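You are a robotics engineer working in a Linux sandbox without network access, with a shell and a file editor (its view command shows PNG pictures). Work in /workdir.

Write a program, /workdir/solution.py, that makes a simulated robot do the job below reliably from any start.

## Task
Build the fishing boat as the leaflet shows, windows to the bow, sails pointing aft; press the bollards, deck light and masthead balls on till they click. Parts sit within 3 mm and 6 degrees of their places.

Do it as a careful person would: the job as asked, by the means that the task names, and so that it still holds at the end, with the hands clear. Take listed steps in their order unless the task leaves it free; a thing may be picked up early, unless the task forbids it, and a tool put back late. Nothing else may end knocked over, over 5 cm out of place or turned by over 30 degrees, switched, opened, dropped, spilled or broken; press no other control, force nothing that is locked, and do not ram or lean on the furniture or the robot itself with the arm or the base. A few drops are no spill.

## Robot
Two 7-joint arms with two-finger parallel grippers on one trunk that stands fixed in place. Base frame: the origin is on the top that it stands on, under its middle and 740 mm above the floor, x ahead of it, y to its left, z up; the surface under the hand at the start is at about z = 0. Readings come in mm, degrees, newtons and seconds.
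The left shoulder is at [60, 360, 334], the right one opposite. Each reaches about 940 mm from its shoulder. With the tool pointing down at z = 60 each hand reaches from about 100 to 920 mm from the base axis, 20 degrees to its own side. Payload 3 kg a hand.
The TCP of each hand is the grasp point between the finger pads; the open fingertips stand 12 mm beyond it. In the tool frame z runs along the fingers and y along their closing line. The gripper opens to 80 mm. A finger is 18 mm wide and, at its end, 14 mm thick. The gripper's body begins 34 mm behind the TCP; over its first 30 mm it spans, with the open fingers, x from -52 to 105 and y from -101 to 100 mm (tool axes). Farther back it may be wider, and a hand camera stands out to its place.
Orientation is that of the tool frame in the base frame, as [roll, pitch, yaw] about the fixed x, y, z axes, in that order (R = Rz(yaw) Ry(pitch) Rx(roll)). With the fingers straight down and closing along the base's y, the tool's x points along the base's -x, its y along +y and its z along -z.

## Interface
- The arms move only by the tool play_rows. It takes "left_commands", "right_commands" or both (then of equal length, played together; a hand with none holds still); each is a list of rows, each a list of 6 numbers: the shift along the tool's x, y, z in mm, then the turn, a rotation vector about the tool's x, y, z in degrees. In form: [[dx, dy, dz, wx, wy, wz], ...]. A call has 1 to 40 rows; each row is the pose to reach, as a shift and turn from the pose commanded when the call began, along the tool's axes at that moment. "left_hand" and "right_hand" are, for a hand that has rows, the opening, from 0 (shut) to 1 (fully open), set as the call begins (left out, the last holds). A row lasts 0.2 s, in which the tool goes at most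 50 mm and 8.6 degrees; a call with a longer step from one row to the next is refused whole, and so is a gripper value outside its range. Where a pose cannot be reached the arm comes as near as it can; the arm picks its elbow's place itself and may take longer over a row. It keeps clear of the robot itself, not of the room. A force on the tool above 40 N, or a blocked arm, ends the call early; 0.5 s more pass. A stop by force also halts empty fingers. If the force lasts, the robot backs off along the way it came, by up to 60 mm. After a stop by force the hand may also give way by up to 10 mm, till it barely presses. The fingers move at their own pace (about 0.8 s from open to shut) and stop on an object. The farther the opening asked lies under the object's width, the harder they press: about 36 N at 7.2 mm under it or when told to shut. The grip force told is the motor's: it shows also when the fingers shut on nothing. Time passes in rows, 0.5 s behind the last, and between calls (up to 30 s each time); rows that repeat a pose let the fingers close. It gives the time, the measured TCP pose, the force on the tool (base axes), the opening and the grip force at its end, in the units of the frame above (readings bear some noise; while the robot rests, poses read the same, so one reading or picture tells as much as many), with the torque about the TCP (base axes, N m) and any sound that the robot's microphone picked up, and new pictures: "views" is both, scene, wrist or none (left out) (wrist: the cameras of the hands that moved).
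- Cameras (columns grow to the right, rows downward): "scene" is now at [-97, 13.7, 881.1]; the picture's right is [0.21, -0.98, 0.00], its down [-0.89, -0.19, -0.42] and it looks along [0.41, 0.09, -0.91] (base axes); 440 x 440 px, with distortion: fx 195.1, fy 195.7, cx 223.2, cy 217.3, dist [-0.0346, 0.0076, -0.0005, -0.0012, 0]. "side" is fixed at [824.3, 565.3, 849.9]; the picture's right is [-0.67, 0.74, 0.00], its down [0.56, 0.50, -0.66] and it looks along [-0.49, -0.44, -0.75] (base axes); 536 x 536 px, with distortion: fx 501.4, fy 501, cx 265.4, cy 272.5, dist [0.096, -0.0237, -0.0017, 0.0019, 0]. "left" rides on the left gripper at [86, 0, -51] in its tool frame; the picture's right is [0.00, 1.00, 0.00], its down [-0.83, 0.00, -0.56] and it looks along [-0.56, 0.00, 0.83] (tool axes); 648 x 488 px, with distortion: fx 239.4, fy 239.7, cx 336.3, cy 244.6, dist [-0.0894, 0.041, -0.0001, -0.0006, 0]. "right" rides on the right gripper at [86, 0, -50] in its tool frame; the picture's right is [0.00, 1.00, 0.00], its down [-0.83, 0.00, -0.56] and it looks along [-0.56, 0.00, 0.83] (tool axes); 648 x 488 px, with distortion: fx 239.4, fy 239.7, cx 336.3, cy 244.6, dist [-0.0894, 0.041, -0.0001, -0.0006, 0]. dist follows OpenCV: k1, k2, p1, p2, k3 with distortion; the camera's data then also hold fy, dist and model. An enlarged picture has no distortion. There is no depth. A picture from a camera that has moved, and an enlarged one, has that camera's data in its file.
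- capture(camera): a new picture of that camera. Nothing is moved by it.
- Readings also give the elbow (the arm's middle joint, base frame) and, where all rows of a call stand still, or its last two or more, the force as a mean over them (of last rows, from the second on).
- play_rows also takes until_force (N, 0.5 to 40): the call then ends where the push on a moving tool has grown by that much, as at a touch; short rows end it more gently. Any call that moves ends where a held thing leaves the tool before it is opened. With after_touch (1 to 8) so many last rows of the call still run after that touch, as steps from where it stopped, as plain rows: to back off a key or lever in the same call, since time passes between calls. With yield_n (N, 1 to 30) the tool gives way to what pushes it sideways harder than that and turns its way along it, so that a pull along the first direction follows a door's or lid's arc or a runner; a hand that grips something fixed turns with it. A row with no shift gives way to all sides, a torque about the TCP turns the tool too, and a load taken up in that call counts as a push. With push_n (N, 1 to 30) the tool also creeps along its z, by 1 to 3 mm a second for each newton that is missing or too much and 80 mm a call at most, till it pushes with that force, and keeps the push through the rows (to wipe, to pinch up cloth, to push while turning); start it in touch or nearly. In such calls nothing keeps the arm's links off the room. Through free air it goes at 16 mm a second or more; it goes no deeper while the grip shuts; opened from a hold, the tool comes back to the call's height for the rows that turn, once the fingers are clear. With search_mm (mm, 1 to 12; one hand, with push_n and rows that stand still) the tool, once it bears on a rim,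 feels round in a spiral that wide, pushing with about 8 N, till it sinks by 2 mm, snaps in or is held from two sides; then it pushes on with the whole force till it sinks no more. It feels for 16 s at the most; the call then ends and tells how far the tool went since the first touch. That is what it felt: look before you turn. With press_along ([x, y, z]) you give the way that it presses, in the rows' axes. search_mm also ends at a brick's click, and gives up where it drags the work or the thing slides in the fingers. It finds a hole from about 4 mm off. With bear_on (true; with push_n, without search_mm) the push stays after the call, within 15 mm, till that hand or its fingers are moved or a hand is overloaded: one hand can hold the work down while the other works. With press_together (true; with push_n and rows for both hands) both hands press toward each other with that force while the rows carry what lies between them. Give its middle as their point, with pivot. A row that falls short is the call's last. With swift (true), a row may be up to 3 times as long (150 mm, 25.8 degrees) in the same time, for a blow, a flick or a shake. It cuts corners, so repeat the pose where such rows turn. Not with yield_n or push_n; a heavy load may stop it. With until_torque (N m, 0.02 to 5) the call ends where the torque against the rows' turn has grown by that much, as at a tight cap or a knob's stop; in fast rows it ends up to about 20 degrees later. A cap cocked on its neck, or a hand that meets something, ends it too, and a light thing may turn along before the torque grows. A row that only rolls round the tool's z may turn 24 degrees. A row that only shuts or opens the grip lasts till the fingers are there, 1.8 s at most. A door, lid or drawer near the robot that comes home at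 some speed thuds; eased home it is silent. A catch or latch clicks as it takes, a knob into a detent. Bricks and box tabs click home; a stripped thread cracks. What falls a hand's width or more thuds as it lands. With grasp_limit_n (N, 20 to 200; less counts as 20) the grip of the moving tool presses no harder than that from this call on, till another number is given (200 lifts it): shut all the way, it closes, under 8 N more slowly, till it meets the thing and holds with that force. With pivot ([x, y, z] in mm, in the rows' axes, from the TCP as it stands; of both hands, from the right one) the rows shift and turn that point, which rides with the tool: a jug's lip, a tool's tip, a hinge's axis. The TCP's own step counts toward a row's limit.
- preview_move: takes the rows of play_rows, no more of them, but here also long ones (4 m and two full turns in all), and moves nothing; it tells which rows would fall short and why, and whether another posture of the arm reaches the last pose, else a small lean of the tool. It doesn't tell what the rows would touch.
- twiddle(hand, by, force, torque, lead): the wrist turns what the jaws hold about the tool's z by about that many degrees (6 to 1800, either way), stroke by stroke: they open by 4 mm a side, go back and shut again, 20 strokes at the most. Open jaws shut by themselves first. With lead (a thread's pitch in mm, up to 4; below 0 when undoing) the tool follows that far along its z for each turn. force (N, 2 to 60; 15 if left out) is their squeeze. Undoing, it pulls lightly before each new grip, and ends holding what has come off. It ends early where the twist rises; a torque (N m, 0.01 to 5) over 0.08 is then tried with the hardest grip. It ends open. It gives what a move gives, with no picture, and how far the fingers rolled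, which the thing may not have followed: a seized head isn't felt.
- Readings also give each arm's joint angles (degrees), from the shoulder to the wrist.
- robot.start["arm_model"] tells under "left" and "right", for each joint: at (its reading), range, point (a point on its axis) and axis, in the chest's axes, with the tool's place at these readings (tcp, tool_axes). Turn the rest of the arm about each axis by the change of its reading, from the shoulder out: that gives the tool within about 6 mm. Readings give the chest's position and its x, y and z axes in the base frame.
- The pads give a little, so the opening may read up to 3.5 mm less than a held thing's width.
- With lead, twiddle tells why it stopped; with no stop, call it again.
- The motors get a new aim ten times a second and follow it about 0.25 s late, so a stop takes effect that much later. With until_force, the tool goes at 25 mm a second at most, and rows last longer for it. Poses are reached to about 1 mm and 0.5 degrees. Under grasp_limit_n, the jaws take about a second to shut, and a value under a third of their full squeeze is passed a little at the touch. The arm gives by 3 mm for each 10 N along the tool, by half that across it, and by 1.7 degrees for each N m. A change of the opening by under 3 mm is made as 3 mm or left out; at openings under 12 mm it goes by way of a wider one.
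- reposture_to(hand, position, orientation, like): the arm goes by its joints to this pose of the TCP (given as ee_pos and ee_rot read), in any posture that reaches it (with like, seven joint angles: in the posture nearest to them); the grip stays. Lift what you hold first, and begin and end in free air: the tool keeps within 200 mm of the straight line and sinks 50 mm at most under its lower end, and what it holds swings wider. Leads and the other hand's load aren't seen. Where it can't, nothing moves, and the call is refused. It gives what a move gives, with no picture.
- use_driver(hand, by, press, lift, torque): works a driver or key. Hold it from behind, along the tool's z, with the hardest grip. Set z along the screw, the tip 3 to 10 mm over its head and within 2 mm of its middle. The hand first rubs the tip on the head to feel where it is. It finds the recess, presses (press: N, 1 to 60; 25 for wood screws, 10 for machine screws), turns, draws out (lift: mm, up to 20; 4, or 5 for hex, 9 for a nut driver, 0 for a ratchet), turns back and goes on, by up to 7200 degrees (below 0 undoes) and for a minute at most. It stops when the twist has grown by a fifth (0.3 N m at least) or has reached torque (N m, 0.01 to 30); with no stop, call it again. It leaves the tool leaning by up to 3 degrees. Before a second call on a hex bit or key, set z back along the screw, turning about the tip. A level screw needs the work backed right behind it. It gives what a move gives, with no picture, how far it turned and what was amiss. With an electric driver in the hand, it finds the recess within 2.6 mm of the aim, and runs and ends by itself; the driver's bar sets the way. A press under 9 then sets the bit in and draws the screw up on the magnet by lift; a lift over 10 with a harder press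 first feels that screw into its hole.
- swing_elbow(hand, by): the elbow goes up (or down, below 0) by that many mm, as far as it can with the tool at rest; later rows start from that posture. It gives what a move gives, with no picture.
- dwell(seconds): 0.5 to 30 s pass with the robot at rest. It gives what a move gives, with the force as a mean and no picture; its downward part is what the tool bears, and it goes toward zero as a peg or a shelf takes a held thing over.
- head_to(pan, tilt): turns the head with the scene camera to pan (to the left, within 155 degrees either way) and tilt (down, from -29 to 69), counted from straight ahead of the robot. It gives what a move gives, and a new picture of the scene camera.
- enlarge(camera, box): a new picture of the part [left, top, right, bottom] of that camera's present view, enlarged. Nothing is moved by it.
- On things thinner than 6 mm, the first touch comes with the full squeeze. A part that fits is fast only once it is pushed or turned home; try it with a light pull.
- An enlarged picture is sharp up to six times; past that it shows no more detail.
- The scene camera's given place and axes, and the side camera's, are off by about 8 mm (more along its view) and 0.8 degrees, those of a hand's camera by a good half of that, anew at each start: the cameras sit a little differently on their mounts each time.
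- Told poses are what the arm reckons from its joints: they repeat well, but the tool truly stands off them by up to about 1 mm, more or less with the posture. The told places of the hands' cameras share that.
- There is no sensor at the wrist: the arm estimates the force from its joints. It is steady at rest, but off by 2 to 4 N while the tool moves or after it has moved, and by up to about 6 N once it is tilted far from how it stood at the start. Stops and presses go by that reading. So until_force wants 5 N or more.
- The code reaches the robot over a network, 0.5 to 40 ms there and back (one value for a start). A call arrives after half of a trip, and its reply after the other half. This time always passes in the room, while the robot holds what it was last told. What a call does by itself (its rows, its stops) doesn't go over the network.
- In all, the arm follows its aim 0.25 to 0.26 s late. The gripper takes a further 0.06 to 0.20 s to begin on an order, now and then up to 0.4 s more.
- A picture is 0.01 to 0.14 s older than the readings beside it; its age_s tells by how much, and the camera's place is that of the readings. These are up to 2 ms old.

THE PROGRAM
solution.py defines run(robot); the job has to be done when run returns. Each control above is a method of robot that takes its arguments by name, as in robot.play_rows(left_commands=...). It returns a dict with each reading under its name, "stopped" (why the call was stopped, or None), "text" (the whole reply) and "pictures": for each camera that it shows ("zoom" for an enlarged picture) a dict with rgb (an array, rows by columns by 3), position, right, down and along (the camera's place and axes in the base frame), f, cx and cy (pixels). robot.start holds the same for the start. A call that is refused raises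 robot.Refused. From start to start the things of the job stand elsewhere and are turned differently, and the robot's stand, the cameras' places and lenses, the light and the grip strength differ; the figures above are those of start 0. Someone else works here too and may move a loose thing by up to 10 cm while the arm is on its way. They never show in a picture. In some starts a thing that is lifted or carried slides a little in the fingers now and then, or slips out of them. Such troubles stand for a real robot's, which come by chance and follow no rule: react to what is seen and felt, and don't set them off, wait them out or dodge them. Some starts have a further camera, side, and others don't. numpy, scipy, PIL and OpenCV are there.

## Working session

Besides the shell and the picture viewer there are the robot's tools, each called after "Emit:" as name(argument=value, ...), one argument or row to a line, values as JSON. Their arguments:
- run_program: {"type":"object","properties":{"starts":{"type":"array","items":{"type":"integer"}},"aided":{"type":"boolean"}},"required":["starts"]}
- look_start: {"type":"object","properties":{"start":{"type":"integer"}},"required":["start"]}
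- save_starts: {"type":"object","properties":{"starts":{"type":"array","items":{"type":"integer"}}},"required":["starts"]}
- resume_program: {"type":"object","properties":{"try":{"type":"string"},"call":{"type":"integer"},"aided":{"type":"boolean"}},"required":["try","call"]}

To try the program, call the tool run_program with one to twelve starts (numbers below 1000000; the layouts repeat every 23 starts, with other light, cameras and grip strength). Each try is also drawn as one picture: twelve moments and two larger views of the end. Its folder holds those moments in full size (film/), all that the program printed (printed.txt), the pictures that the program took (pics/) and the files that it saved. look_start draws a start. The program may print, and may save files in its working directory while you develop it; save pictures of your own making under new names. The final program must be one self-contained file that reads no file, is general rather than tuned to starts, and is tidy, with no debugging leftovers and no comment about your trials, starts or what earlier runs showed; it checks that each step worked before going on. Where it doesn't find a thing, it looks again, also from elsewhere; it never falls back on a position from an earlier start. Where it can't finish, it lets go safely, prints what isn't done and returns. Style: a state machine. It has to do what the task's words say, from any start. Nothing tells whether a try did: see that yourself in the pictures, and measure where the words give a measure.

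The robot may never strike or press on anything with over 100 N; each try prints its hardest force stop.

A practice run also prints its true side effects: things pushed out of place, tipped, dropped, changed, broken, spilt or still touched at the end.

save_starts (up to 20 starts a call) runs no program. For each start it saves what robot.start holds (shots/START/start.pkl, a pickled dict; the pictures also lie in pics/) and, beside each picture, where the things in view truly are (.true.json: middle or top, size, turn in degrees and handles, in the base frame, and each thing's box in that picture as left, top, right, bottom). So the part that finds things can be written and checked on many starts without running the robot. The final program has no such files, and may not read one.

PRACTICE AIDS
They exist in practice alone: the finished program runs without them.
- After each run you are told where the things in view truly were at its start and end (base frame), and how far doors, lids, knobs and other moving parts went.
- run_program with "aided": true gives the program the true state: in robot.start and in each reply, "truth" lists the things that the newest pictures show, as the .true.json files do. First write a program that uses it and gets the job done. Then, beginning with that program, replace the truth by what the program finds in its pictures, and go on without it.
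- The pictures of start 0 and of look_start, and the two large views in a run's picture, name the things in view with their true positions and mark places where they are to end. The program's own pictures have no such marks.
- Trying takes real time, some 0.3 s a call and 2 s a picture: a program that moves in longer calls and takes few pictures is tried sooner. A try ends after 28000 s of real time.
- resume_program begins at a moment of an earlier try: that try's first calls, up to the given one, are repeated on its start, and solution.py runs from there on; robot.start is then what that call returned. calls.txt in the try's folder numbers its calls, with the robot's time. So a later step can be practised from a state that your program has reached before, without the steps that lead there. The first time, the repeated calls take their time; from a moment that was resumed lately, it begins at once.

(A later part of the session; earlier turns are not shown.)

```bash
cd /workdir && cat src/j_builder.py
```

```text
# ---------------------------------------------------------------- the job

MID_LOOK = 35.0         # an empty hand takes a second look this high over its grip
LAST_LOOK = 3.0         # a held part gets a last look this high over its peg
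GENTLE_PRESS, FIRM_PRESS = 15.0, 29.0       # N: against rubbing, and more than any part needs to click
FEELERS = np.r_[np.zeros((1, 3)), circle(1.6, 0, count=6)]      # where to feel for a peg, round its measured place
TOLERANCES = (2.5, 4.0)     # how proud (mm) and how turned (degrees) a fitted part may look
ATTEMPTS = 40           # how often one step may look round, plan or recover


class State(enum.Enum):
    LOOK_ROUND = enum.auto()
    CALIBRATE = enum.auto()
    SEARCH = enum.auto()
    PLAN = enum.auto()
    APPROACH = enum.auto()
    TAKE = enum.auto()
    CARRY = enum.auto()
    SET_ASIDE = enum.auto()
    AIM = enum.auto()
    SET_ON = enum.auto()
    PRESS = enum.auto()
    LIFT_OFF = enum.auto()
    LET_GO = enum.auto()
    PUSH_HOME = enum.auto()
    CHECK = enum.auto()
    RECOVER = enum.auto()
    GIVE_UP = enum.auto()
    FINISH = enum.auto()
    DONE = enum.auto()


class Builder:
    """The state machine. Each state is a method that returns the next state."""

    def __init__(self, robot):
        self.world = World(robot.start)
        self.hands = {arm: Hand(robot, self.world, arm) for arm in self.world.arms}
        self.planner = Planner(self.world)
        self.scout = Scout(robot, self.world)
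        self.scout.measure_table(self.scout.head_view(robot.start["pictures"]["scene"]), 250)
        self.uncalibrated = list(self.hands.values())
        self.todo = list(STEPS)
        self.cramped = None         # the steps whose parts have to be set aside ahead of their turn
        self.attempts = 0           # at the present step
        self.feelers = []           # the offsets that are left to try for its peg
        self.unchecked = False      # its part has been let go on the boat
        self.pushes = 0             # how often the fingertips have pressed on it since
        self.trouble = None         # the latest thing that went wrong
        self.hints = []             # where lost parts may well be: (point, how far round it)
        self.overview = None        # the head's picture of the table
        self.transfer = None        # the plan for the part in work
        self.hand = None            # the hand that carries it out
        self.views = []             # close views of the part before it is gripped
        self.seat = None            # where the part is to end, as last measured

    def run(self, state=State.LOOK_ROUND):
        while state is not State.DONE:
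            if state in (State.LOOK_ROUND, State.PLAN, State.RECOVER):
                self.attempts += 1
                state = state if self.attempts <= ATTEMPTS else State.GIVE_UP
            try:
                state = getattr(self, state.name.lower())()
            except Trouble as trouble:
                self.trouble, state = trouble, State.RECOVER

    @property
    def step(self):
        return self.todo[0]

    @property
    def part(self):
        return self.transfer.part

    def park(self, hand, posture=None):
        for rest in self.planner.rests(hand.arm) if posture is None else [posture]:
            if self.world.arm_room(hand.arm, rest, hand.arm.spheres, [hand.load])[0] > -LEEWAY:
                return hand.travel(rest)
        raise Blocked(f"no place to park the {hand.name} arm")

    def go(self, reach, idle):
        """Parks the other arm and travels to the reach, which is not tried again if that fails."""
        try:
            self.park(self.hands[self.world.other(reach.arm)], idle)
            self.hands[reach.arm].travel(reach.posture)
        except Blocked:
            self.world.refused[reach.arm].append(reach.posture)
            raise
        return self.hands[reach.arm]

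    def go_best(self, find_reach, hands=None):
        """Sends the hand with the cheapest reach there; returns that hand, or None if neither has a reach."""
        options = []
        for hand in hands or [hand for hand in self.hands.values() if not hand.load]:
            for idle in self.planner.idles(hand.arm):
                reach = find_reach(hand.arm, idle)
                if reach:
                    options.append((reach.cost + self.planner.parking(hand.arm, idle), reach, idle))
                    break
        return self.go(*min(options, key=lambda option: option[0])[1:]) if options else None

    def go_and_look(self, point, distance, hands=None, **how):
        return self.go_best(lambda arm, idle: self.planner.viewpoint(arm, point, distance, idle=idle, **how), hands)

    def look_round(self):
        """With the arms out of the way, the head finds the hull, the rack and the leaflet."""
        for hand in self.hands.values():
            self.park(hand)
        self.overview = self.scout.head_zoom()
        if not self.scout.find_furniture(self.overview):
            raise Trouble("the hull, the rack or the leaflet is not to be seen")
        self.scout.measure_table(self.overview, 250)
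        self.world.unknown = min(self.world.unknown, 110.0)
        return State.CALIBRATE if self.uncalibrated else State.SEARCH

    def calibrate(self):
        """One hand learns how its camera sits, from three views of the hull."""
        hand, hull = self.uncalibrated[0], self.world.hull.pose
        middle = carry(hull, DECK * UP)
        hull_views, finger_views = [], []
        for side in ((-1, 0), (0.4, -hand.arm.side), (0.4, hand.arm.side)):
            if self.go_and_look(middle, 240, [hand], slants=(20, 10), side=side, skip=[self.world.hull]):
                hull_views.append(self.scout.wide(hand))
                finger_views.append(hand.look(hand.pose[:3, 3], 62))
        hull = calibrate(hand, hull, hull_views, finger_views) if len(hull_views) > 1 else None
        if hull is None:
            raise Trouble(f"the {hand.name} camera's pictures of the hull don't agree")
        if len(self.uncalibrated) == len(self.hands):
            self.scout.realign(self.overview, hull)
        self.uncalibrated.remove(hand)
        self.scout.scan(hand)
        if self.uncalibrated:
            return State.CALIBRATE
        self.scout.note_bare(self.overview)
        return State.SEARCH

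    def search(self):
        """Looks at one more piece of the table, till every part has been found."""
        if all(part.pose is not None for part in self.world.parts.values()):
            if self.world.unknown:
                self.scout.map_clutter()
            self.hints = []
            return State.PLAN
        spots = [(point, 25.0) for point, radius in self.scout.spots(self.overview) if radius < 65 and not self.hints]
        target = self.scout.next_target([*self.hints, *spots, (self.world.hull.pose[:3, 3], 300.0)])
        if target is None:
            self.scout.start_over()
            raise Trouble("a part is nowhere to be seen")
        hand = self.go_and_look(target, 350)
        if hand and not self.scout.scan(hand):
            return State.LOOK_ROUND
        return State.SEARCH

    def miss(self, part, point, reach):
        """Notes that a part has to be looked for round a point."""
        part.local = part.parent = None
        self.hints.append((point, reach))
        self.scout.start_over()
        return State.SEARCH

    def next_transfer(self):
        """What brings the job on: saving a part from being boxed in, the step itself, or making the step possible."""
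        planner, part, bare = self.planner, self.world.parts[self.step], self.scout.cells[self.scout.bare]
        if self.cramped is None:
            self.cramped = [step for step in self.todo[1:] if planner.boxed_in(self.todo, step, bare)]
        for step in self.cramped:
            transfer = step in self.todo and planner.staging(self.todo, step, bare)
            if transfer:
                self.cramped.remove(step)
                return transfer
        transfer = planner.transfer(part, planner.seats(self.step))
        for step in sorted(self.todo, key=lambda step: gap(self.world.parts[step].pose, part.pose)):
            if not transfer and not step.racked and gap(self.world.parts[step].pose, part.pose) < 150:
                transfer = planner.staging(self.todo, step, bare)
        return transfer

    def plan(self):
        if not self.todo:
            return State.FINISH
        if self.hand and self.hand.load:
            self.transfer.place = None
            return State.CARRY
        if self.unchecked:
            return State.CHECK
        self.transfer = self.next_transfer()
        if not self.transfer:
            self.world.forget_refusals()
            self.attempts += ATTEMPTS // 4
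            raise Trouble(f"no way to bring the {self.step.name} to its place")
        self.hand = self.hands[self.transfer.pick.arm]
        return State.APPROACH

    def approach(self):
        """Goes to where the part is expected, and makes sure that it still lies there."""
        hand, part, transfer, hold = self.hand, self.part, self.transfer, self.transfer.hold
        planned = transfer.pick.pose @ inverse(hold["stance"])
        self.go(transfer.pick, transfer.idle)
        hand.release(hold["opening"])
        if not self.scout.scan(hand):
            return State.LOOK_ROUND
        if part.pose is not None and gap(part.pose, planned) > 15:
            return State.SEARCH
        view = part.pose is not None and self.scout.find_again(hand, part)
        if not view:
            return self.miss(part, planned[:3, 3], 100.0)
        found = aligned(part.kind, part.pose, planned)
        room = self.planner.hand_room((found @ hold["stance"])[None], APPROACH, hold["opening"], [part])[0]
        if gap(found, planned) > 6 or angle(found, planned) > 8 or room <= -LEEWAY:
            return State.SEARCH
        part.put(found, part.parent)
        self.views = [view]
        return State.TAKE

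    def take(self):
        """Comes down round the part in two stages, measuring it at each, then grips and lifts it."""
        hand, part, hold = self.hand, self.part, self.transfer.hold
        pose, parent, top = part.pose, part.parent, hand.pose[2, 3]
        hand.dive()
        for height, pace in ((MID_LOOK, 12), (0.0, 5)):
            if not hand.glide(shifted(pose @ hold["stance"], height * UP), pace, until_force=10):
                self.world.refused[hand.arm].append(self.transfer.pick.posture)
                raise Blocked("the fingers didn't get round the part")
            self.views.append(self.scout.close_view(hand, part))
            pose, share = self.scout.triangulate(self.views, part, pose)
            if share < 0.25:
                raise Trouble("the part is not where it was")
        if not hand.grasp(part, pose, hold):
            hand.release(hold["opening"])
            raise Trouble("the grip missed the part")
        if not hand.withdraw(**({"until_force": 14} if parent else {})):
            hand.way_out = top
            hand.glide(pose @ hand.grip, 5, until_force=10)
            hand.let_go(hold["opening"], pose, parent)
            raise Blocked("the part didn't come free")
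        return State.CARRY

    def replan_place(self, choices):
        """Finds a new way to put the part down, as it now sits in the fingers."""
        transfer = self.transfer
        transfer.hold["grip"] = self.hand.grip
        idles = [transfer.idle, *self.planner.idles(self.hand.arm)]
        for targets, idle, drop in itertools.product(choices, idles, (0, 2, 4)):
            place = self.planner.placing(self.hand.arm, self.part, transfer.hold, targets.raised(drop), idle)
            if place:
                transfer.targets, transfer.place, transfer.idle = targets.raised(drop), place, idle
                return
        self.world.forget_refusals()
        raise Trouble("no way to put the part down")

    def free_spots(self):
        return self.planner.free_spots(self.part, self.scout.cells[self.scout.bare])

    def carry(self):
        """Brings the held part over its target, and measures both."""
        hand, transfer = self.hand, self.transfer
        if transfer.place is None:
            self.replan_place([self.planner.seats(self.step), self.free_spots()][transfer.targets.aside:])
        self.go(transfer.place, transfer.idle)
        wide = self.scout.wide(hand)
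        if self.scout.track(wide, self.world.hull) is False:
            return State.LOOK_ROUND
        self.scout.measure_grip(hand, self.scout.close_view(hand, self.part))
        if self.has_slid():
            return State.PLAN
        if transfer.targets.aside:
            return State.SET_ASIDE
        self.seat = self.scout.measure_seat(hand, self.step, wide)
        self.feelers = list(FEELERS)
        hand.dive()
        return State.AIM

    def has_slid(self):
        """Whether the part sits so differently in the fingers that the plan no longer holds."""
        transfer, grip, index = self.transfer, self.hand.grip, self.transfer.place.index
        room = self.planner.hand_room(transfer.targets.poses[[index]] @ grip, transfer.targets.heights[index],
                                      transfer.hold["width"] + RELEASE_PLAY, [self.part])[0]
        return room <= -LEEWAY or gap(transfer.hold["grip"], grip) > 6 or angle(transfer.hold["grip"], grip) > 7

    def set_aside(self):
        """Lowers the part on to the table, to take it anew from there."""
        hand, part, transfer = self.hand, self.part, self.transfer
        rest = transfer.targets.poses[transfer.place.index]
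        hand.dive()
        hand.glide(shifted(rest, 7 * UP) @ hand.grip, 5, until_force=8)
        hand.glide(shifted(rest, -1 * UP) @ hand.grip, 1.5, until_force=6)
        if gap(part.pose, rest) > 6:
            raise Trouble("something lies where the part was to be set down")
        hand.let_go(transfer.hold["width"] + RELEASE_PLAY, rest)
        self.scout.tumbled.add(part.kind)
        return State.PLAN

    def seated_tool(self, height):
        """The tool's pose with the held part that high over its seat."""
        return shifted(aligned(self.part.kind, self.seat, self.part.pose), height * UP) @ self.hand.grip

    def height(self):
        """How high the held part is over its seat."""
        return self.part.pose[2, 3] - self.seat[2, 3]

    def last_height(self):
        """How high over its seat the held part is to be let go."""
        target = self.transfer.targets.poses[self.transfer.place.index]
        return max(target[2, 3] - self.seat[2, 3], 0) + 0.6

    def aim(self):
        """Brings the held part close over its peg, looking again at how it sits in the fingers."""
        hand, feeler = self.hand, self.feelers.pop(0)
        for _ in range(3):
            if not hand.glide(shifted(self.seated_tool(self.step.slide + LAST_LOOK), feeler), 8, until_force=14):
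                self.world.refused[hand.arm].append(self.transfer.place.posture)
                raise Blocked(f"something is in the way over the {self.step.name}'s place")
            self.scout.measure_grip(hand, self.scout.close_view(hand, self.part))
            if self.has_slid():
                hand.withdraw()
                return State.PLAN
            if gap(hand.pose, shifted(self.seated_tool(self.height()), feeler)) < 0.7:
                break
        hand.tare()
        return State.PRESS if self.step.kind.clicks else State.SET_ON

    def sink(self, height, pace):
        """Goes straight down till the held part is that high over its seat, or meets something."""
        self.hand.glide(shifted(self.hand.pose, (height - self.height()) * UP), pace, until_force=7)

    def lower(self, height, pace):
        """Brings the held part down to that height, pressing gently where it rubs; tells whether it got there."""
        for _ in range(4):
            self.sink(height, pace)
            stop = self.height()
            if stop > height + 1:
                self.hand.press(GENTLE_PRESS, min(stop - height, 5))
            if self.height() < height + 1 or self.height() > stop - 3:
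                break
        return self.height() < height + 2.5

    def set_on(self):
        """Slides the part down its peg, slowly at first."""
        end = self.last_height()
        if self.lower(max(self.step.slide - 4.5, end), 1.5) and (self.lower(end, 4) or self.height() < end + 10):
            return State.LET_GO
        return State.LIFT_OFF

    def press(self):
        """Presses the held part on, as far as the grip can bear."""
        hand = self.hand
        self.sink(self.last_height() + 1, 1.5)
        hand.press(FIRM_PRESS, self.height() + 1.2)
        if not hand.clicked:
            self.scout.measure_grip(hand, self.scout.close_view(hand, self.part))
        return State.LET_GO if hand.clicked or self.height() < self.step.slide - 4 else State.LIFT_OFF

    def lift_off(self):
        """The part has met the rim of its peg: lifts it, to try a little to the side."""
        if not self.feelers:
            raise Trouble(f"the {self.step.name} doesn't go on")
        self.hand.glide(shifted(self.hand.pose, (self.step.slide + 2 * LAST_LOOK - self.height()) * UP), 4)
        return State.AIM

    def let_go(self):
        seat = aligned(self.part.kind, self.seat, self.world.hull.pose)
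        self.unchecked, self.pushes = True, 0
        self.hand.let_go(self.transfer.hold["width"] + RELEASE_PLAY, seat, self.world.hull)
        return State.CHECK

    def push_home(self):
        """Presses the part on with the shut fingertips."""
        self.pushes += 1
        hand = self.go_best(lambda arm, idle: self.planner.prod(arm, self.part, idle))
        if hand:
            self.hand = hand
            hand.release(0)
            self.scout.track(self.scout.wide(hand), self.world.hull)
            hand.dive()
            way = carry(self.part.pose, (self.part.shape.high[2] + 5) * UP) - carry(hand.pose, FINGERTIP * UP)
            hand.glide(shifted(hand.pose, way), 5, until_force=7)
            hand.tare()
            hand.clicked = False
            hand.press(FIRM_PRESS if self.step.kind.clicks else GENTLE_PRESS, 15)
            hand.withdraw()
        return State.CHECK

    def faults(self, step):
        """How far a step's part stands proud of its seat, and by how much it is turned."""
        local = self.world.parts[step].local
        return local[2, 3] - step.seat[2], abs(wrap(yaw_of(local), step.kind.period)) if step.kind.period else 0

    def look_from_abeam(self, part, distance):
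        """Takes a free hand to where its camera sees a part on the boat from the side; returns the view, or None."""
        hull = self.world.hull.pose
        side = hull[:2, 1] * np.sign(part.local[1, 3].round(-1) or -hull[:2, 1] @ hull[:2, 3])
        hand = self.go_and_look(carry(part.pose, part.shape.middle), distance, slants=(40, 30, 50, 20), side=side,
                                skip=[part])
        if hand:
            self.scout.track(self.scout.wide(hand), self.world.hull)
            return self.scout.close_view(hand, part, 14)
        return None

    def check(self):
        """Looks whether the part sits in its place; from a second side where the first picture leaves doubt."""
        step, part = self.step, self.part
        views = [self.scout.close_view(self.hand, part, 14)]
        sighting = self.scout.measure_fitted(views, step)
        if not sighting.credible or max(np.subtract(self.faults(step), TOLERANCES)) > 0:
            view = self.look_from_abeam(part, 200)
            sighting = self.scout.measure_fitted([*views, view], step) if view else sighting
        proud, turned = np.greater(self.faults(step), TOLERANCES)
        if sighting.cover < 0.3 and sighting.share < 0.4:
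            self.unchecked = False
            return self.miss(part, part.pose[:3, 3], 150.0)
        if self.pushes < 2 * proud or (step.kind.clicks and not self.hand.clicked and not self.pushes):
            return State.PUSH_HOME
        self.unchecked = False
        if not turned and self.faults(step)[0] < 5:
            part.local = frame(step.seat, yaw_of(part.local))
            self.todo.pop(0)
            self.attempts = 0
            self.world.forget_refusals()
        return State.PLAN

    def free_hands(self):
        """Gets the hands into free air, noting a part that has slipped out."""
        if isinstance(self.trouble, Slipped) and self.trouble.hand.load:
            hand = self.trouble.hand
            self.scout.tumbled.add(hand.load.kind)
            self.miss(hand.load, hand.pose[:3, 3], 80.0)
            hand.load = None
        for hand in self.hands.values():
            hand.withdraw()

    def recover(self):
        """Picks the job up from what is known."""
        self.free_hands()
        return State.LOOK_ROUND if self.uncalibrated else State.SEARCH

    def give_up(self):
        """Puts down what is held: on a free spot if it can, else on what lies under the hand."""
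        hand = self.hand
        with contextlib.suppress(Trouble):
            self.free_hands()
            if hand and hand.load:
                self.replan_place([self.free_spots()])
                self.go(self.transfer.place, self.transfer.idle)
                self.set_aside()
        with contextlib.suppress(Trouble):
            if hand and hand.load:
                hand.dive()
                hand.glide(shifted(hand.pose, -hand.pose[2, 3] * UP), 12, until_force=8)
                hand.let_go(hand.opening + RELEASE_PLAY, hand.load.pose)
        print(f"Not done: {', '.join(step.name for step in self.todo)} ({self.trouble}).")
        return State.FINISH

    def finish(self):
        for hand in self.hands.values():
            with contextlib.suppress(Trouble):
                self.park(hand)
        return State.DONE


def run(robot):
    Builder(robot).run()
```

```bash
cd /workdir && cp -r src bak/src_7 && cat dev/tail.py dev/opt.py dev/ev.py dev/ed.py
```

```text
# ======== development harness
import pickle, time, traceback, json, sys
np.set_printoptions(precision=1,suppress=True,linewidth=220)
OPT=dict(stop=None)
_print=print
LOG=None
def print(*a,**k):
    if LOG is None: _print(*a,**k)
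    else: _print(*a,file=LOG); LOG.flush()
NOTES=[]
class Rec:
    def __init__(s,robot):
        s._r=robot; s.Refused=robot.Refused; s.start=robot.start; s.n=0; s.t=robot.start['time']; s.truth=robot.start.get('truth')
        s.f=open('calls.pkl','wb') if not hasattr(type(robot),'offline') else None
        s._dump('start',{},robot.start)
    def _dump(s,name,k,r):
        if s.f is None: return
        if isinstance(r,dict):
            r=dict(r); r['pictures']={c:{a:b for a,b in p.items() if a!='rgb'} for c,p in r.get('pictures',{}).items()}
        pickle.dump((s.n,name,k,r),s.f); s.f.flush()
    def __getattr__(s,name):
        fn=getattr(s._r,name)
        def call(**k):
            s.n+=1
            try: r=fn(**k)
            except s.Refused as e:
                s._dump(name,k,str(e)); print(f'   [{s.n}] REFUSED',name,e); raise
            s._dump(name,k,r); s.t=r.get('time',s.t)
            if r.get('truth'): s.truth=r['truth']
            if name=='play_rows':
                h='left' if 'left_commands' in k else 'right'
                o={a:b for a,b in k.items() if not a.endswith('commands')}; rows=k[h+'_commands']
                extra=[l for l in r['text'].split('\n') if not l.startswith(('left_','right_','time','chest','head pan','left joints','right joints','stops so far'))]
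                print(f'   [{s.n}] {h[0]} rows{len(rows)}',np.array(rows[-1]),' '.join(f'{a}={np.round(b,2)}' for a,b in o.items()),'->',r[h+'_ee_pos'],'F',r[h+'_ft_force'],'w',r[h+'_grip_width'],r[h+'_grip_force'],' '.join(extra)[:330])
            elif r.get('stopped'): print(f'   [{s.n}] STOPPED',name,r['stopped'])
            return r
        return call
REC=None
def say(*a): print(f'[{REC.n}]',*a)
def pp(P): return 'None' if P is None else '(%.2f %.2f %.2f | yaw %.1f lean %.1f)'%(*P[:3,3],yaw_of(P),lean_of(P))
def kname(k):
    return next((s.name for s in STEPS if s.kind is k),None) or {id(HULL):'hull',id(RACK):'rack',id(LEAFLET):'leaflet'}.get(id(k),'?')
def spy(owner,name,show):
    fn=owner[name] if isinstance(owner,dict) else getattr(owner,name)
    def w(*a,**k):
        t0=time.process_time(); r=fn(*a,**k); m=show(r,*a,**k)
        if m: say(f'  {name}:',m,'%.1fs'%(time.process_time()-t0))
        return r
    if isinstance(owner,dict): owner[name]=w
    else: setattr(owner,name,w)
G=globals()
def sg(r): return f'{kname(r.kind)} {pp(r.pose)} cover {r.cover:.2f} share {r.share:.2f}'
spy(G,'examine',lambda r,*a,**k:sg(r) if r.cover>0 else None)
spy(G,'ringed',lambda r,*a:f'{r:.2f}')
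spy(G,'settle',lambda r,*a,**k:sg(r) if r.kind in(HULL,RACK,LEAFLET) else None)
spy(G,'calibrate',lambda r,h,*a:f'{h.name} {pp(r)} corr {np.round(h.correction[:3,3],2).tolist()} {np.round(spin_of(h.correction),2).tolist()} mount {np.round(h.mount[:3,3],2).tolist()}')
spy(Router,'find',lambda r,s:f'{s.arm.name} '+('NONE' if r is None else f'{len(r)} legs p{s.patience:.1f} to {np.round(s.ends[1])} tcp {np.round(s.tools[1][:3,3])}'))
def find_route(*a): return Router(*a).find()
spy(Scout,'track',lambda r,s,v,t:None if r is None else f'{kname(t.kind)} {r} {pp(t.pose)}')
spy(Scout,'identify',lambda r,s,h,p,rad:f'{p} r{rad:.0f} '+('' if r else 'STRANGER'))
spy(Scout,'next_target',lambda r,s,*a:f'{r} missing {[k.name for k,p in s.world.parts.items() if p.pose is None]}')
def tr(r):
    if r is None: return 'NONE'
    g=r.hold['grip']; return f'{"ASIDE "+kname(r.part.kind)+" " if r.targets.aside else ""}{r.pick.arm.name} cost {r.cost:.1f} (pick {r.pick.cost:.1f} place {r.place.cost:.1f}) w{r.hold["width"]:.0f}/{r.hold["opening"]:.0f} grip {g[:3,3]}{(six_of(inverse(g)@r.hold["stance"]).round().astype(int).tolist()) if r.targets.aside else ""} tilt {slant(g):.0f} slant {slant(r.pick.pose):.0f}/{slant(r.place.pose):.0f} q {np.round(r.pick.posture)} -> {np.round(r.place.posture)} z {r.place.pose[2,3]:.0f} idle {r.idle[0]:.0f}'
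spy(Planner,'transfer',lambda r,*a,**k:tr(r))
_tri=Scout.triangulate
def _t(views,part,pose):
    r=_tri(views,part,pose); say('  triangulate:',len(views),pp(r[0]),'share %.2f'%r[1],'in tool',np.round((inverse(views[-1].tool)@r[0])[:3,3],2).tolist()); return r
Scout.triangulate=staticmethod(_t)
spy(Scout,'find_again',lambda r,s,h,p:pp(p.pose))
spy(Scout,'measure_grip',lambda r,h,v:f'{np.round(r[0],1).tolist()} share {r[1]:.2f} part {pp(h.load.pose)}')
Scout.measure_grip=staticmethod(Scout.measure_grip)
spy(Scout,'measure_seat',lambda r,s,*a:f'{pp(r)} hull {pp(s.world.hull.pose)}')
spy(Scout,'measure_fitted',lambda r,s,h,st:f'{len(h)} cover {r.cover:.2f} share {r.share:.2f} off {np.round(s.world.parts[st].local[:3,3]-st.seat,2).tolist()} {np.round(spin_of(s.world.parts[st].local),1).tolist()}')
def snapshot(b):
    W=b.world; names={id(p):s.name for s,p in W.parts.items()}; names.update({id(W.hull):'hull',id(W.rack):'rack',id(W.leaflet):'leaflet'})
    L=lambda P:None if P is None else np.asarray(P).tolist()
    return dict(things={names[id(t)]:(L(t.local),names.get(id(t.parent))) for t in [W.hull,W.rack,W.leaflet,*W.parts.values()]},table=L(W.table),clutter=[L(c.shape.solids[0]) for c in W.clutter],
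        hands={h.name:dict(correction=L(h.correction),mount=L(h.mount),green=L(h.green),q=L(W.postures[h.arm]),grip=L(h.grip),load=names.get(id(h.load))) for h in b.hands.values()},strangers=[(L(p),float(r)) for p,r in b.scout.strangers],head=L(b.scout.head_correction),bare=np.packbits(b.scout.bare).tobytes().hex(),
        done=[s.name for s in STEPS if s not in getattr(b,'todo',STEPS)],call=REC.n)
def restore(W,d):
    by={s.name:p for s,p in W.parts.items()}; by.update(hull=W.hull,rack=W.rack,leaflet=W.leaflet)
    for n,(P,par) in d['things'].items(): by[n].local=None if P is None else np.array(P); by[n].parent=by.get(par)
    W.table=np.array(d['table']); W.clutter=[fixture([np.array(c)]) for c in d['clutter']]; W.unknown=0.0
    return by
EV=None
def state_of(b):
    W=b.world; d=snapshot(b); d.pop('bare'); d['open']={a.name:W.openings[a] for a in W.arms}; d['hand']=b.hand and b.hand.name; d['step']=b.todo[0].name if b.todo else None
    d['tumbled']=[kname(k) for k in b.scout.tumbled]
    if b.transfer: d['planned']=b.transfer.hold['grip'].copy(); d['part']=next(s.name for s,p in W.parts.items() if p is b.transfer.part)
    return d
_look=Hand.look
def look(h,*a,**k):
    v=_look(h,*a,**k); v.call=REC.n
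    if EV: pickle.dump(dict(what='look',by=h.name,state=G.get('STATE'),green=v.green,caller=[f.name for f in traceback.extract_stack(limit=6)],**state_of(B)),EV); EV.flush()
    return v
Hand.look=look
def watch_states():
    for st in State:
        if st is State.DONE: continue
        def make(name,fn):
            def w(b):
                step=b.todo[0].name if getattr(b,'todo',None) else ''
                say('==',name,step,'t=%.0f'%REC.t); G['STATE']=name
                if name=='plan' and REC.f:
                    open('snaps.jsonl','a').write(json.dumps(snapshot(b))+'\n')
                    if not getattr(b,'shown',0):
                        b.shown=1
                        for s,p in b.world.parts.items(): print('     ',s.name,pp(p.pose))
                        print('      table',b.world.table.ravel(),'clutter',[(c.shape.low,c.shape.high) for c in b.world.clutter])
                if OPT['stop'] and OPT['stop'](name,step): return State.DONE
                try: return fn(b)
                except Trouble as e: say('BLOCKED',e); NOTES.append(f'[{REC.n}] {name}: {e}'[:110]); raise
            return w
        setattr(Builder,st.name.lower(),make(st.name.lower(),getattr(Builder,st.name.lower())))
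watch_states()
def run(robot):
    global REC,LOG,EV
    REC=Rec(robot); t0=time.time()
    if REC.f: LOG=open('log.txt','w'); EV=open('events.pkl','wb')
    b=G['B']=Builder(REC)
    try:
        if OPT.get('resume'):
            d=OPT['resume']; by=restore(b.world,d); REC.n=d['call']
            for h in b.hands.values():
                e=d['hands'][h.name]; h.correction,h.mount,h.green=(np.array(e[k]) for k in('correction','mount','green'))
                if e['load']: h.load,h.grip=by[e['load']],np.array(e['grip'])
            b.scout.strangers=[(np.array(p),r) for p,r in d['strangers']]; b.scout.head_correction=np.array(d['head']); b.uncalibrated=[]; b.scout.bare=np.unpackbits(np.frombuffer(bytes.fromhex(d['bare']),np.uint8))[:len(b.scout.bare)]>0; b.overview=b.scout.head_view(robot.start['pictures']['scene']) if 'scene' in robot.start['pictures'] else None
            b.todo=[s for s in STEPS if s.name not in d['done']]
            b.run(State.PLAN)
        else: b.run()
    except Exception:
        if hasattr(type(robot),'offline'): raise
        print(traceback.format_exc()); NOTES.append('CRASH '+traceback.format_exc()[-300:])
    say('END sim %.0f real %.0f cpu %.0f'%(REC.t,time.time()-t0,time.process_time()))
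    _print('left',len(b.todo),'real %.0f'%(time.time()-t0),'|',len(NOTES),'; '.join(NOTES[-4:]))
OPT['stop']=None
ATTEMPTS=14
# offline access to the looks of a run: looks(RUN) -> events; stage(e) -> (builder, hand, view) as at that look
import sys,io; A=sys.argv[1:]; sys.argv=['x']; exec(open('/workdir/dev/replay.py').read().split("if __name__")[0])
LOG=io.StringIO()
class R: n=0
REC=R
calls_of=functools.cache(calls_of)
def runs(*specs): return [f'{int(d.split("/")[-1][:3])}_{d.split("start")[-1]}' for s in specs for d in sorted(glob.glob(f'/workdir/runs/{int(s.split("_")[0]):03d}_start{(s+"_*").split("_")[1]}'))]
@functools.cache
def looks(run):
    f=open(rundir(run)+'/events.pkl','rb'); out=[]
    while True:
        try: out.append(dict(pickle.load(f),run=run))
        except EOFError: return out
def at(run,call): return next(e for e in looks(run) if e['call']==call)
@functools.cache
def builder(run):
    F=Fake(run); F.by={c[0]:c for c in F.c}; b=Builder(F); b.fake=F; return b
class One:
    Refused=Exception
    def __init__(s,r): s.r=r
    def __getattr__(s,n): return lambda **k:s.r
def stage(e):
    b=builder(e['run']); W=b.world; by=restore(W,e); b.by=by
    for h in b.hands.values():
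        d=e['hands'][h.name]; h.correction,h.mount,h.green=(np.array(d[k]) for k in('correction','mount','green'))
        h.load=by.get(d['load']); h.grip=None if d['grip'] is None else np.array(d['grip']); W.postures[h.arm]=np.array(d['q']); W.openings[h.arm]=e['open'][h.name]
    b.todo=[s for s in STEPS if s.name not in e['done']]; b.scout.tumbled={s.kind for s in STEPS if s.name in e['tumbled']}
    h=next(h for h in b.hands.values() if h.name==e['by']); r=with_pics(e['run'],e['call'],b.fake.by[e['call']][3])
    h.robot=One(r); h.pose=np.eye(4)
    v=_look(h,*(() if h.name in r['pictures'] else (np.array([0.,0,200]),50))).balance(e['green']); v.call=e['call']
    return b,h,v
def truth_at(run,call):
    c=[c for c in calls_of(run) if c[0]<=call and isinstance(c[3],dict) and c[3].get('truth')]; return c[-1][3]['truth']
def crop(v,shape,poses,S=300,label='',grow=.62):
    px=v.project(carry(poses[0],shape.corners)); c=(px.min(0)+px.max(0))/2; r=np.ptp(px,axis=0).max()*grow; sc=min(S/2/r,6)
    im=draw(v,[(shape,p) for p in poses],sc)
    im=cv2.getRectSubPix(im,(S,S),tuple((c*sc).tolist())); cv2.putText(im,label,(3,14),0,.45,(255,255,0),1); return im
def sheet(ims,cols,path='/workdir/v/a.png'):
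    ims=list(ims)
    while len(ims)%cols: ims.append(0*ims[0])
    cv2.imwrite(path,np.vstack([np.hstack(ims[i:i+cols]) for i in range(0,len(ims),cols)]))
def sub(path, old, new):
    path='/workdir/src/'+path
    s=open(path).read(); assert s.count(old)==1,(path,old[:60],s.count(old)); open(path,'w').write(s.replace(old,new))
def between(path, a, b, new):
    path='/workdir/src/'+path
    s=open(path).read(); i=s.index(a); j=s.index(b,i) if b else len(s); open(path,'w').write(s[:i]+new+s[j:])
```

```bash
cd /workdir && cat > /tmp/e1.py <<'EOF'
import sys; sys.path.insert(0,'dev'); from ed import *
# G: zoom box
sub('h_hand.py','NARROWEST_VIEW = 45.0 ','NARROWEST_VIEW = 36.0 ')
between('h_hand.py','    def look(self','            size = whole.size','''    def look(self, points=None, margin=0.0):
        """A picture: the camera's whole view, or the part of it that shows base-frame points with a margin."""
        if points is None:
            picture = self.call("capture", camera=self.name)["pictures"][self.name]
        else:
            whole, points = View(self.lens), np.atleast_2d(points)
            whole.pose = self.pose @ self.mount @ self.correction
            ways = circle(1, 0, count=4) @ whole.pose[:3, :3].T
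            pixels = whole.project(np.r_[(points[:, None] + margin * ways).reshape(-1, 3),
                                         points.mean(0) + NARROWEST_VIEW * ways])
''')
sub('i_scout.py','hand.look(carry(part.pose, part.shape.middle), 0.85 * part.shape.radius + margin)','hand.look(carry(part.pose, part.shape.corners), margin)')
sub('i_scout.py','hand.look(point, max(1.2 * radius + 12, 32))','hand.look(point, 1.1 * radius + 12)')
# mast
sub('d_kit.py','''MAST = Kind(Shape([lathe([(5, 0), (5, 130)]), peg(2.9, 130, 140)]), ("wood",),
            widths=(10,), holds=(112, 122), grippable=(0, 130))''','''MAST = Kind(Shape([lathe([(5, 18.2), (5, 130)]), peg(2.9, 130, 140)], plain=[lathe([(5, 0), (5, 18.2)])]), ("wood",),
            widths=(10,), holds=(112, 122), grippable=(0, 130))''')
# F
sub('e_arm.py','(x, jaw * y, z), radius, 1, 25, jaw)','(x, jaw * y, z), radius, 1, 31, jaw)')
# H
sub('j_builder.py','''            self.scout.start_over()
            raise Trouble("a part is nowhere''','''            self.scout.start_over()
            self.attempts += ATTEMPTS // 4
            raise Trouble("a part is nowhere''')
# E
sub('j_builder.py','''        for targets, idle, drop in itertools.product(choices, idles, (0, 2, 4)):
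            place = self.planner.placing(self.hand.arm, self.part, transfer.hold, targets.raised(drop), idle)
            if place:
                transfer.targets, transfer.place, transfer.idle = targets.raised(drop), place, idle
                return
''','''        for targets in choices:
            for drop, idle in itertools.product((0, 2, 4, 8, 12) if targets.aside else (0, 2, 4), idles):
                place = self.planner.placing(self.hand.arm, self.part, transfer.hold, targets.raised(drop), idle)
                if place:
                    transfer.targets, transfer.place, transfer.idle = targets.raised(drop), place, idle
                    return
''')
between('i_scout.py','    @staticmethod\n    def measure_grip','    def measure_seat','''    def measure_grip(self, hand):
        """Looks at the held part, since it may have sagged or swung between the pads.

        A small part that has slid towards the camera looks much as if it had sagged, which is far likelier.
        """
        view, part = self.close_view(hand, hand.load), hand.load
        shape, before = part.shape, part.pose
        pads = view.tool @ PAD_MIDDLE
        level = unit(np.cross(pads[:3, 1], UP))
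        pads[:3, :3] = np.c_[level, pads[:3, 1], np.cross(level, pads[:3, 1])]
        size, lever = min(shape.radius / 40, 1) ** 2, max(0.4, shape.radius / 45)
        swings, slides = span(20 * size, 1 / lever), grid(span(8 * size, 0.5), [0], span(8, 0.5))
        odds = 1 / (1 + 0.04 * np.hypot(np.hypot(slides[:, 0] / size, 0.5 * slides[:, 2]), lever * swings[:, None] / size))
        poses = [pads @ frame(rotation=spin([0, swing, 0])) @ inverse(pads) @ before for swing in swings]
        spread = (0.4 * size, 0.5, 0.4, 0.5 * size, size, (0.01, 2, 0.5)[len(part.kind.widths) if part.kind.period else 0])
        fits = []
        for pose, widths in (before, (4, 3, 2)), (search(view, shape, poses, slides @ pads[:3, :3].T, odds), (6, 4, 3, 2)):
            x, share = fit([(view, shape)], lambda y: [inverse(view.pose) @ pads @ nudge(y) @ inverse(pads) @ pose],
                           spread, widths)
            fits.append((pads @ nudge(x) @ inverse(pads) @ pose, share))
        pose, share = fits[1] if fits[1][1] > max(fits[0][1] + 0.08, 0.4) else fits[0]
        hand.grip = inverse(pose) @ view.tool
        hand.stand(view.tool)
        return fits

''')
EOF
python3 /tmp/e1.py && python3 build.py dev/tail.py dev/opt.py; cat dev/replay.py | head -60; cat dev/slides.py; cat dev/mg.py
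```

```text
import sys,pickle,glob
sys.path.insert(0,'/workdir')
import build, cv2
from mont import mont
exec(compile(build.text(['/workdir/dev/tail.py']),'/workdir/dev/_all.py','exec')); open('/workdir/dev/_all.py','w').write(build.text(['/workdir/dev/tail.py']))
exec('def draw'+open('/workdir/dev/lib.py').read().split('def draw')[1])
def rundir(n):
    a,b=(str(n).split('_')+['*'])[:2]
    return glob.glob(f'/workdir/runs/{int(a):03d}_start{b}')[0]
@functools.cache
def picmap(n):
    files=sorted((f for f in glob.glob(rundir(n)+'/pics/*.png')),key=lambda f:int(f.split('/')[-1].split('_')[0]))
    first=[f for f in files if f.split('/')[-1].startswith('000_')]; files=[f for f in files if f not in first]
    ks=[c[0] for c in calls_of(n)[1:] if isinstance(c[3],dict) and c[3]['pictures']]
    return dict(zip(ks[::-1],files[::-1])) if len(files)>=len(ks) else dict(zip(ks,files))
def calls_of(n):
    f=open(rundir(n)+'/calls.pkl','rb'); out=[]
    while True:
        try: out.append(pickle.load(f))
        except EOFError: return out
def first_pic(n,c):
    import os
    f=f'{rundir(n)}/pics/000_{c}.png'
    return f if os.path.exists(f) else f'/workdir/shots/{rundir(n).split("start")[-1]}/pics/000_{c}.png'
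def with_pics(n,k,r):
    r=dict(r); r['pictures']={c:dict(p,rgb=cv2.imread(picmap(n)[k] if k else first_pic(n,c))[:,:,::-1].copy()) for c,p in r['pictures'].items()}; return r
class End(BaseException): pass
class Fake:
    offline=1
    class Refused(Exception): pass
    def __init__(s,n,upto=10**9):
        s.run=n; s.c=calls_of(n); s.i=0; s.start=with_pics(n,0,s.c[0][3]); s.upto=upto
    def __getattr__(s,name):
        def call(**k):
            s.i+=1
            if s.i>=len(s.c) or s.c[s.i][0]>s.upto: raise End('end of record')
            n,nm,kk,r=s.c[s.i]
            if nm!=name: raise End(f'diverged at {n}: {name} instead of {nm}')
            if isinstance(r,str): raise s.Refused(r)
            return with_pics(s.run,n,r)
        return call
def replay(n,upto=10**9):
    try: run(Fake(n,upto))
    except End as e: print(e)
    return B
if __name__=='__main__': replay(sys.argv[1],*map(int,sys.argv[2:]))
import sys; A=sys.argv[1:]; sys.argv=['x']; exec(open('/workdir/dev/replay.py').read().split("if __name__")[0])
import re
# true motion of held parts in the tool frame, per grip
for d in sorted(glob.glob(f'/workdir/runs/{int(A[0]):03d}_start*')):
    n=f'{A[0]}_{d.split("start")[-1]}'; pose={}; held={}; out=[]
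    for k,name,kw,r in calls_of(n):
        if not isinstance(r,dict): continue
        for h in('left','right'):
            if h+'_ee_pos' in r:
                pose[h]=frame(r[h+'_ee_pos'],rotation=Rotation.from_euler('xyz',r[h+'_ee_rot'],degrees=True).as_matrix())
                if kw.get(h+'_hand')==0 and r[h+'_grip_width']>5: held[h]=dict(k=k,name=None,tr=[],last=last)
                elif h in held and (kw.get(h+'_hand',0)>0 or r[h+'_grip_width']<5):
                    H=held.pop(h); tr=H['tr']
                    if tr:
                        c=np.array([t[1] for t in tr]); dev=np.abs(c-c[0]).max(); tl=np.array([t[2] for t in tr])
                        if dev>1.4 or len(A)>1: out.append(f'{H["name"]}@{H["k"]}: '+' '.join(f'{t[0]}{np.round(t[1]-c[0],1).tolist()}t{t[2]}' for i,t in enumerate(tr) if i and np.abs(t[1]-tr[i-1][1]).max()>1.2))
                    if r[h+'_grip_width']<5: out.append(f'SLIP@{k} after {k-H["k"]}')
        if r.get('truth') and r['pictures']:
            last=(k,r['truth'],dict(pose))
            for h,H in held.items():
                for kk,T,P in ([H['last']] if not H['tr'] else [])+[last]:
                    for t in T:
                        c=carry(inverse(P[h]),t['centre'])
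                        if abs(c[1])<3 and abs(c[0])<45 and -20<c[2]<75 and t['name']!='boat hull' and H['name'] in(None,t['name']):
                            H['name']=t['name']; H['tr'].append((kk,c,t.get('tilt'))); break
    _print(n,*out,sep='\n   ')
import sys,re,glob
# mg.py RUN : large measure_grip results, slips
for d in sorted(glob.glob(f'/workdir/runs/{int(sys.argv[1]):03d}_start*')):
    out=[];n=0;st=''
    for l in open(d+'/log.txt'):
        m=re.match(r'\[(\d+)\] == (\w+) (.*) t=',l)
        if m: st=m[2][:5]+':'+m[3].replace(' ','')[:9]
        m=re.match(r'\[(\d+)\]\s+measure_grip: \[(.*?)\] share (\S+)',l)
        if m:
            v=[float(x) for x in m[2].split(',')]; n+=1
            if max(abs(v[0]),abs(v[2]))>=1 or abs(v[4])>=1.5: out.append(f'{m[1]} {st} x{v[0]:.1f} z{v[2]:.1f} s{v[4]:.0f} ({m[3]})')
        if 'slipped' in l: out.append(l.split(']')[0][1:]+' '+st+' SLIP')
    print(d.split('_')[-1],n,'|','; '.join(out))
```

```bash
cd /workdir && python3 - <<'EOF'
s=open('dev/tail.py').read()
a=s.index("spy(Scout,'measure_grip'"); b=s.index("spy(Scout,'measure_seat'")
s=s[:a]+'''_mg=Scout.measure_grip
def _m(s,h):
    g=h.grip; t0=time.process_time(); r=_mg(s,h); P=h.load.pose; Q=h.pose@inverse(g); pads=(h.pose@PAD_MIDDLE)[:3,3]; y=h.pose[:3,1]; x=unit(np.cross(y,UP)); A=np.c_[x,y,np.cross(x,y)]
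    d=P@inverse(Q); G['MG']=six=np.r_[(carry(d,pads)-pads)@A,spin_of(d)@A]
    say('  measure_grip:',np.round(six,1).tolist(),'share',' '.join('%.2f'%f[1] for f in r or []),'part',pp(P),'%.1fs'%(time.process_time()-t0)); return r
Scout.measure_grip=_m
'''+s[b:]
open('dev/tail.py','w').write(s)
EOF
cat > dev/t_mg.py <<'EOF'
exec(open('/workdir/dev/ev.py').read())
for run_ in runs(*A):
    key=None; out=[]
    for e in looks(run_):
        d=e['hands'][e['by']]
        if not d['load'] or e['state'] not in('carry','aim','press','set_on') or not ('close_view' in e['caller'] or 'measure_seat' in e['caller']): 
            if not d['load']: key=None
            continue
        if 'measure_seat' in e['caller']: continue
        b,h,v=stage(e)
        if key!=d['load']: key=d['load']; grip=h.grip; g0=grip; out.append([key[:12],e['call']])
        h.grip=grip; h.stand(v.tool); r=b.scout.measure_grip(h); grip=h.grip
        P=h.load.pose; Q=h.pose@inverse(g0); pads=(h.pose@PAD_MIDDLE)[:3,3]; y=h.pose[:3,1]; x=unit(np.cross(y,UP)); AX=np.c_[x,y,np.cross(x,y)]
        dd=P@inverse(Q); six=np.r_[(carry(dd,pads)-pads)@AX,spin_of(dd)@AX]
        c=carry(P,h.load.shape.middle); T=[t for t in truth_at(run_,e['call']) if np.linalg.norm(t['centre']-c)<9]
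        err=((c-min(T,key=lambda t:np.linalg.norm(t['centre']-c))['centre'])@AX).round(1).tolist() if T else ''
        s=f"{e['state'][0]}({six[0]:.1f},{six[1]:.1f},{six[2]:.1f},s{six[4]:.0f}) {r[0][1]:.2f}/{r[1][1]:.2f}"
        if len(out[-1])<4 or np.abs(MG[:3]).max()>.6: out[-1].append(s+f' e{err}'.replace(' ',''))
    _print(run_)
    for o in out: _print('  ',*o)
EOF
python3 build.py dev/tail.py dev/opt.py; time python3 dev/t_mg.py 21_0 21_2 21_4 21_5 2>&1 | cut -c1-260
```

```text
21_0
   winch drum 76 c(-0.0,-0.0,-0.2,s-0) 0.87/0.87e[0.4,0.8,-0.3] a(-0.0,-0.0,-0.2,s-0) 0.84/0.84e[0.9,0.5,-0.8]
   port bollard 103 c(0.0,-0.0,0.0,s-0) 0.48/0.47e a(0.0,-0.1,0.1,s0) 0.57/0.58e
   starboard bo 135 c(-0.0,0.0,-0.0,s0) 0.48/0.48e a(-0.0,0.0,-0.6,s0) 0.39/0.68e
   orange fish  168 c(0.0,-0.1,0.0,s0) 0.48/0.55e[0.1,0.1,-0.5] a(0.0,-0.0,0.0,s0) 0.50/0.49e[0.1,0.5,-0.7]
   teal fish lo 196 c(0.0,0.0,0.2,s-0) 0.49/0.49e[0.4,0.3,-0.6]
   teal fish lo 214 c(0.0,0.1,0.2,s0) 0.46/0.49e[0.2,0.4,-1.0] a(0.0,0.0,0.2,s0) 0.50/0.50e[-0.3,0.9,-0.6]
   deckhouse 240 c(0.3,-0.1,-0.1,s-0) 0.88/0.88e[0.6,-0.9,-0.2] a(0.3,-0.1,-0.2,s-0) 0.91/0.91e[0.2,-0.5,-0.0]
   smokestack 277 c(0.6,-0.0,-0.7,s-0) 0.49/0.62e[0.1,-0.5,-0.9] a(0.6,0.0,-0.6,s-0) 0.69/0.61e[0.1,0.3,-1.3]
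   wheelhouse 303 c(0.2,-0.1,0.1,s0) 0.75/0.82e[0.2,-0.5,-0.7] a(0.3,-0.1,0.0,s0) 0.71/0.75e[0.5,-0.9,-0.6]
   cabin roof 344 c(-0.0,-0.1,-0.1,s0) 0.86/0.86e[-0.6,0.4,0.6] a(0.0,-0.1,-0.1,s0) 0.87/0.87e[-0.7,0.3,0.4]
   deck light 368 c(-0.0,-0.0,-1.0,s0) 0.15/0.95e[0.0,0.0,-0.9] a(-0.0,-0.0,-0.9,s0) 0.91/0.91e[-0.8,0.5,-0.8]
   red side lam 406 c(-0.0,-0.0,-0.1,s-0) 0.72/0.68e[0.4,0.1,0.4] a(-0.0,-0.0,-0.1,s-0) 0.79/0.79e[0.1,0.1,0.3]
   green side l 430 c(0.0,-0.0,0.0,s-0) 0.83/0.83e[1.3,0.6,-0.7] a(0.0,-0.0,0.1,s-0) 0.85/0.83e[1.4,0.5,-0.5]
   fore mast 453 c(-0.0,-0.0,-0.0,s-0) 0.72/0.80e[0.5,-0.1,-0.0] a(-0.0,-0.1,-0.1,s-0) 0.72/0.77e[-0.2,0.7,-0.2] a(0.5,-0.1,1.0,s-0) 0.72/0.83e[1.2,0.5,0.8]
   aft mast 734 c(0.0,-0.1,0.0,s-0) 0.76/0.80e[0.3,-0.0,-0.3] a(0.0,-0.1,0.1,s-1) 0.76/0.80e[0.4,-0.3,0.0]
   mast collar 759 c(0.0,-0.0,-0.0,s0) 0.72/0.72e[-0.4,0.0,-0.2] a(0.0,-0.0,-0.1,s0) 0.71/0.71e[0.5,0.4,-0.0]
   orange sail 781 c(0.0,0.0,-0.0,s-0) 0.89/0.89e[1.1,0.7,-0.4] a(0.0,0.0,-0.0,s-0) 0.88/0.88e[0.6,0.8,-0.6]
   white sail 805 c(-0.0,-0.1,0.0,s0) 0.80/0.76e[-0.2,-0.0,-0.4] a(-0.1,-0.1,0.1,s-0) 0.80/0.76e[-0.6,0.8,-0.2]
   fore masthea 849 c(-0.0,-0.0,-0.1,s-0) 0.72/0.72e a(-0.0,-0.0,-0.1,s-0) 0.91/0.87e
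   aft masthead 908 c(-0.0,-0.0,-0.0,s0) 0.40/0.48e a(-0.0,-0.0,-0.0,s0) 0.44/0.37e p(-0.0,0.2,-4.5,s0) 0.43/0.61e
21_2
   winch drum 82 c(0.0,-0.0,-0.1,s0) 0.80/0.80e[-0.5,-0.4,0.7] a(0.0,-0.0,-0.0,s0) 0.81/0.81e[0.5,0.1,-0.0]
   port bollard 117 c(0.0,-0.0,0.1,s-0) 0.20/0.24e a(0.0,-0.2,0.5,s-0) 0.54/0.43e
21_4
   winch drum 70 c(0.0,-0.1,0.0,s-0) 0.84/0.84e[0.4,-0.4,-0.2] a(-0.0,-0.1,0.0,s-0) 0.75/0.74e[0.1,-1.1,-0.6]
   port bollard 94 c(-0.0,-0.0,-0.1,s-0) 0.59/0.59e a(0.0,0.0,-0.1,s0) 0.58/0.58e
   starboard bo 122 c(0.0,-0.1,0.0,s0) 0.62/0.62e a(0.0,-0.1,-0.0,s0) 0.57/0.57e
21_5
   winch drum 72 c(-0.0,-0.0,0.0,s-0) 0.86/0.86e[-0.8,-0.2,-0.1] a(-0.0,-0.0,0.0,s-0) 0.84/0.84e[-0.4,-0.1,-0.2]
   port bollard 94 c(0.0,-0.1,0.2,s-0) 0.55/0.56e a(0.0,-0.0,0.3,s-0) 0.51/0.51e
   starboard bo 130 c(-0.0,-0.0,-0.1,s-0) 0.59/0.58e a(-0.0,-0.0,-0.2,s-0) 0.50/0.51e
   orange fish  171 c(0.1,0.3,-0.0,s0) 0.37/0.43e[0.0,0.5,2.0] a(-0.9,0.2,-1.9,s1) 0.44/0.53e[-1.2,-0.1,-0.4]
   teal fish lo 192 c(0.0,0.1,0.2,s-0) 0.57/0.55e[0.4,0.3,0.1]
   teal fish lo 223 c(0.0,-0.0,-0.1,s-0) 0.55/0.54e[1.2,0.2,-1.0] a(0.0,-0.0,-0.2,s0) 0.55/0.52e[0.6,-0.2,-0.2]
   deckhouse 247 c(-0.0,-0.1,-0.0,s-0) 0.92/0.94e[0.1,-0.2,-0.4] a(-0.1,-0.0,-0.1,s-0) 0.92/0.92e[-0.6,-0.7,0.2]
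   smokestack 272 c(-0.0,-0.1,-0.1,s-0) 0.76/0.74e[-1.0,-0.4,0.4] a(0.0,-0.1,-0.1,s-0) 0.70/0.69e[-0.1,-0.5,-0.5]
   wheelhouse 297 c(0.4,0.0,-3.7,s0) 0.28/0.83e[0.7,0.6,-0.8] a(0.4,0.0,-3.7,s0) 0.86/0.86e[1.3,-0.1,-1.0]
   cabin roof 323 c(0.1,0.0,-0.0,s0) 0.85/0.85e[-1.0,-0.4,-0.3] a(0.1,0.0,-0.0,s0) 0.84/0.84e[-0.4,-0.3,0.4]
   deck light 353 c(0.0,-0.0,0.1,s0) 0.59/0.59e[-0.2,-0.2,-0.1]
   deck light 373 c(0.0,0.0,-0.1,s-0) 0.86/0.86e[-0.9,0.1,0.1] a(0.0,0.1,-0.0,s-0) 0.89/0.89e[-0.3,-0.3,0.8]
   red side lam 406 c(-0.0,-0.1,-0.0,s-0) 0.64/0.63e[0.2,-0.1,0.3] a(-0.0,-0.2,-0.0,s-0) 0.61/0.62e[0.2,-0.1,-0.3]
   green side l 437 c(0.0,0.1,0.1,s-0) 0.52/0.60e[-0.8,0.2,-0.6] a(0.0,0.1,0.3,s-0) 0.72/0.72e[0.0,0.5,0.6]
   fore mast 463 c(0.0,0.1,0.0,s0) 0.73/0.80e[-0.4,0.1,0.7] a(0.0,0.2,0.0,s0) 0.74/0.78e[-1.3,0.4,1.4]
   aft mast 493 c(0.0,-0.1,0.0,s-0) 0.63/0.61e a(-0.0,-0.2,-0.1,s-0) 0.60/0.63e
   mast collar 524 c(0.0,-0.0,0.1,s-0) 0.69/0.70e[-0.7,-0.2,0.1] a(0.0,-0.0,0.2,s-0) 0.68/0.68e[-0.4,-0.0,0.5]
   orange sail 552 c(-0.0,-0.1,0.1,s-0) 0.81/0.81e[-0.3,0.1,-0.3] a(-0.0,-0.0,0.1,s-0) 0.79/0.66e[0.2,0.4,0.7]
   white sail 587 c(-0.3,-0.1,-0.1,s-0) 0.78/0.80e[0.0,-0.3,-0.2] a(-0.3,-0.1,-0.2,s-0) 0.84/0.84e[-0.3,0.2,0.1]
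   fore masthea 610 c(0.0,0.0,0.2,s-0) 0.98/0.98e a(0.0,-0.0,0.3,s-0) 0.98/0.98e p(0.5,0.0,7.3,s-0) 0.14/0.66e
   fore masthea 658 c(0.0,-0.0,0.0,s-0) 0.44/0.44e c(0.0,-0.0,-0.0,s-0) 0.29/0.35e
   fore masthea 704 c(0.0,-0.2,0.0,s-0) 0.47/0.53e a(0.0,-0.2,0.0,s-0) 0.52/0.58e
real	1m58.708s
user	1m53.942s
sys	0m4.911s
```

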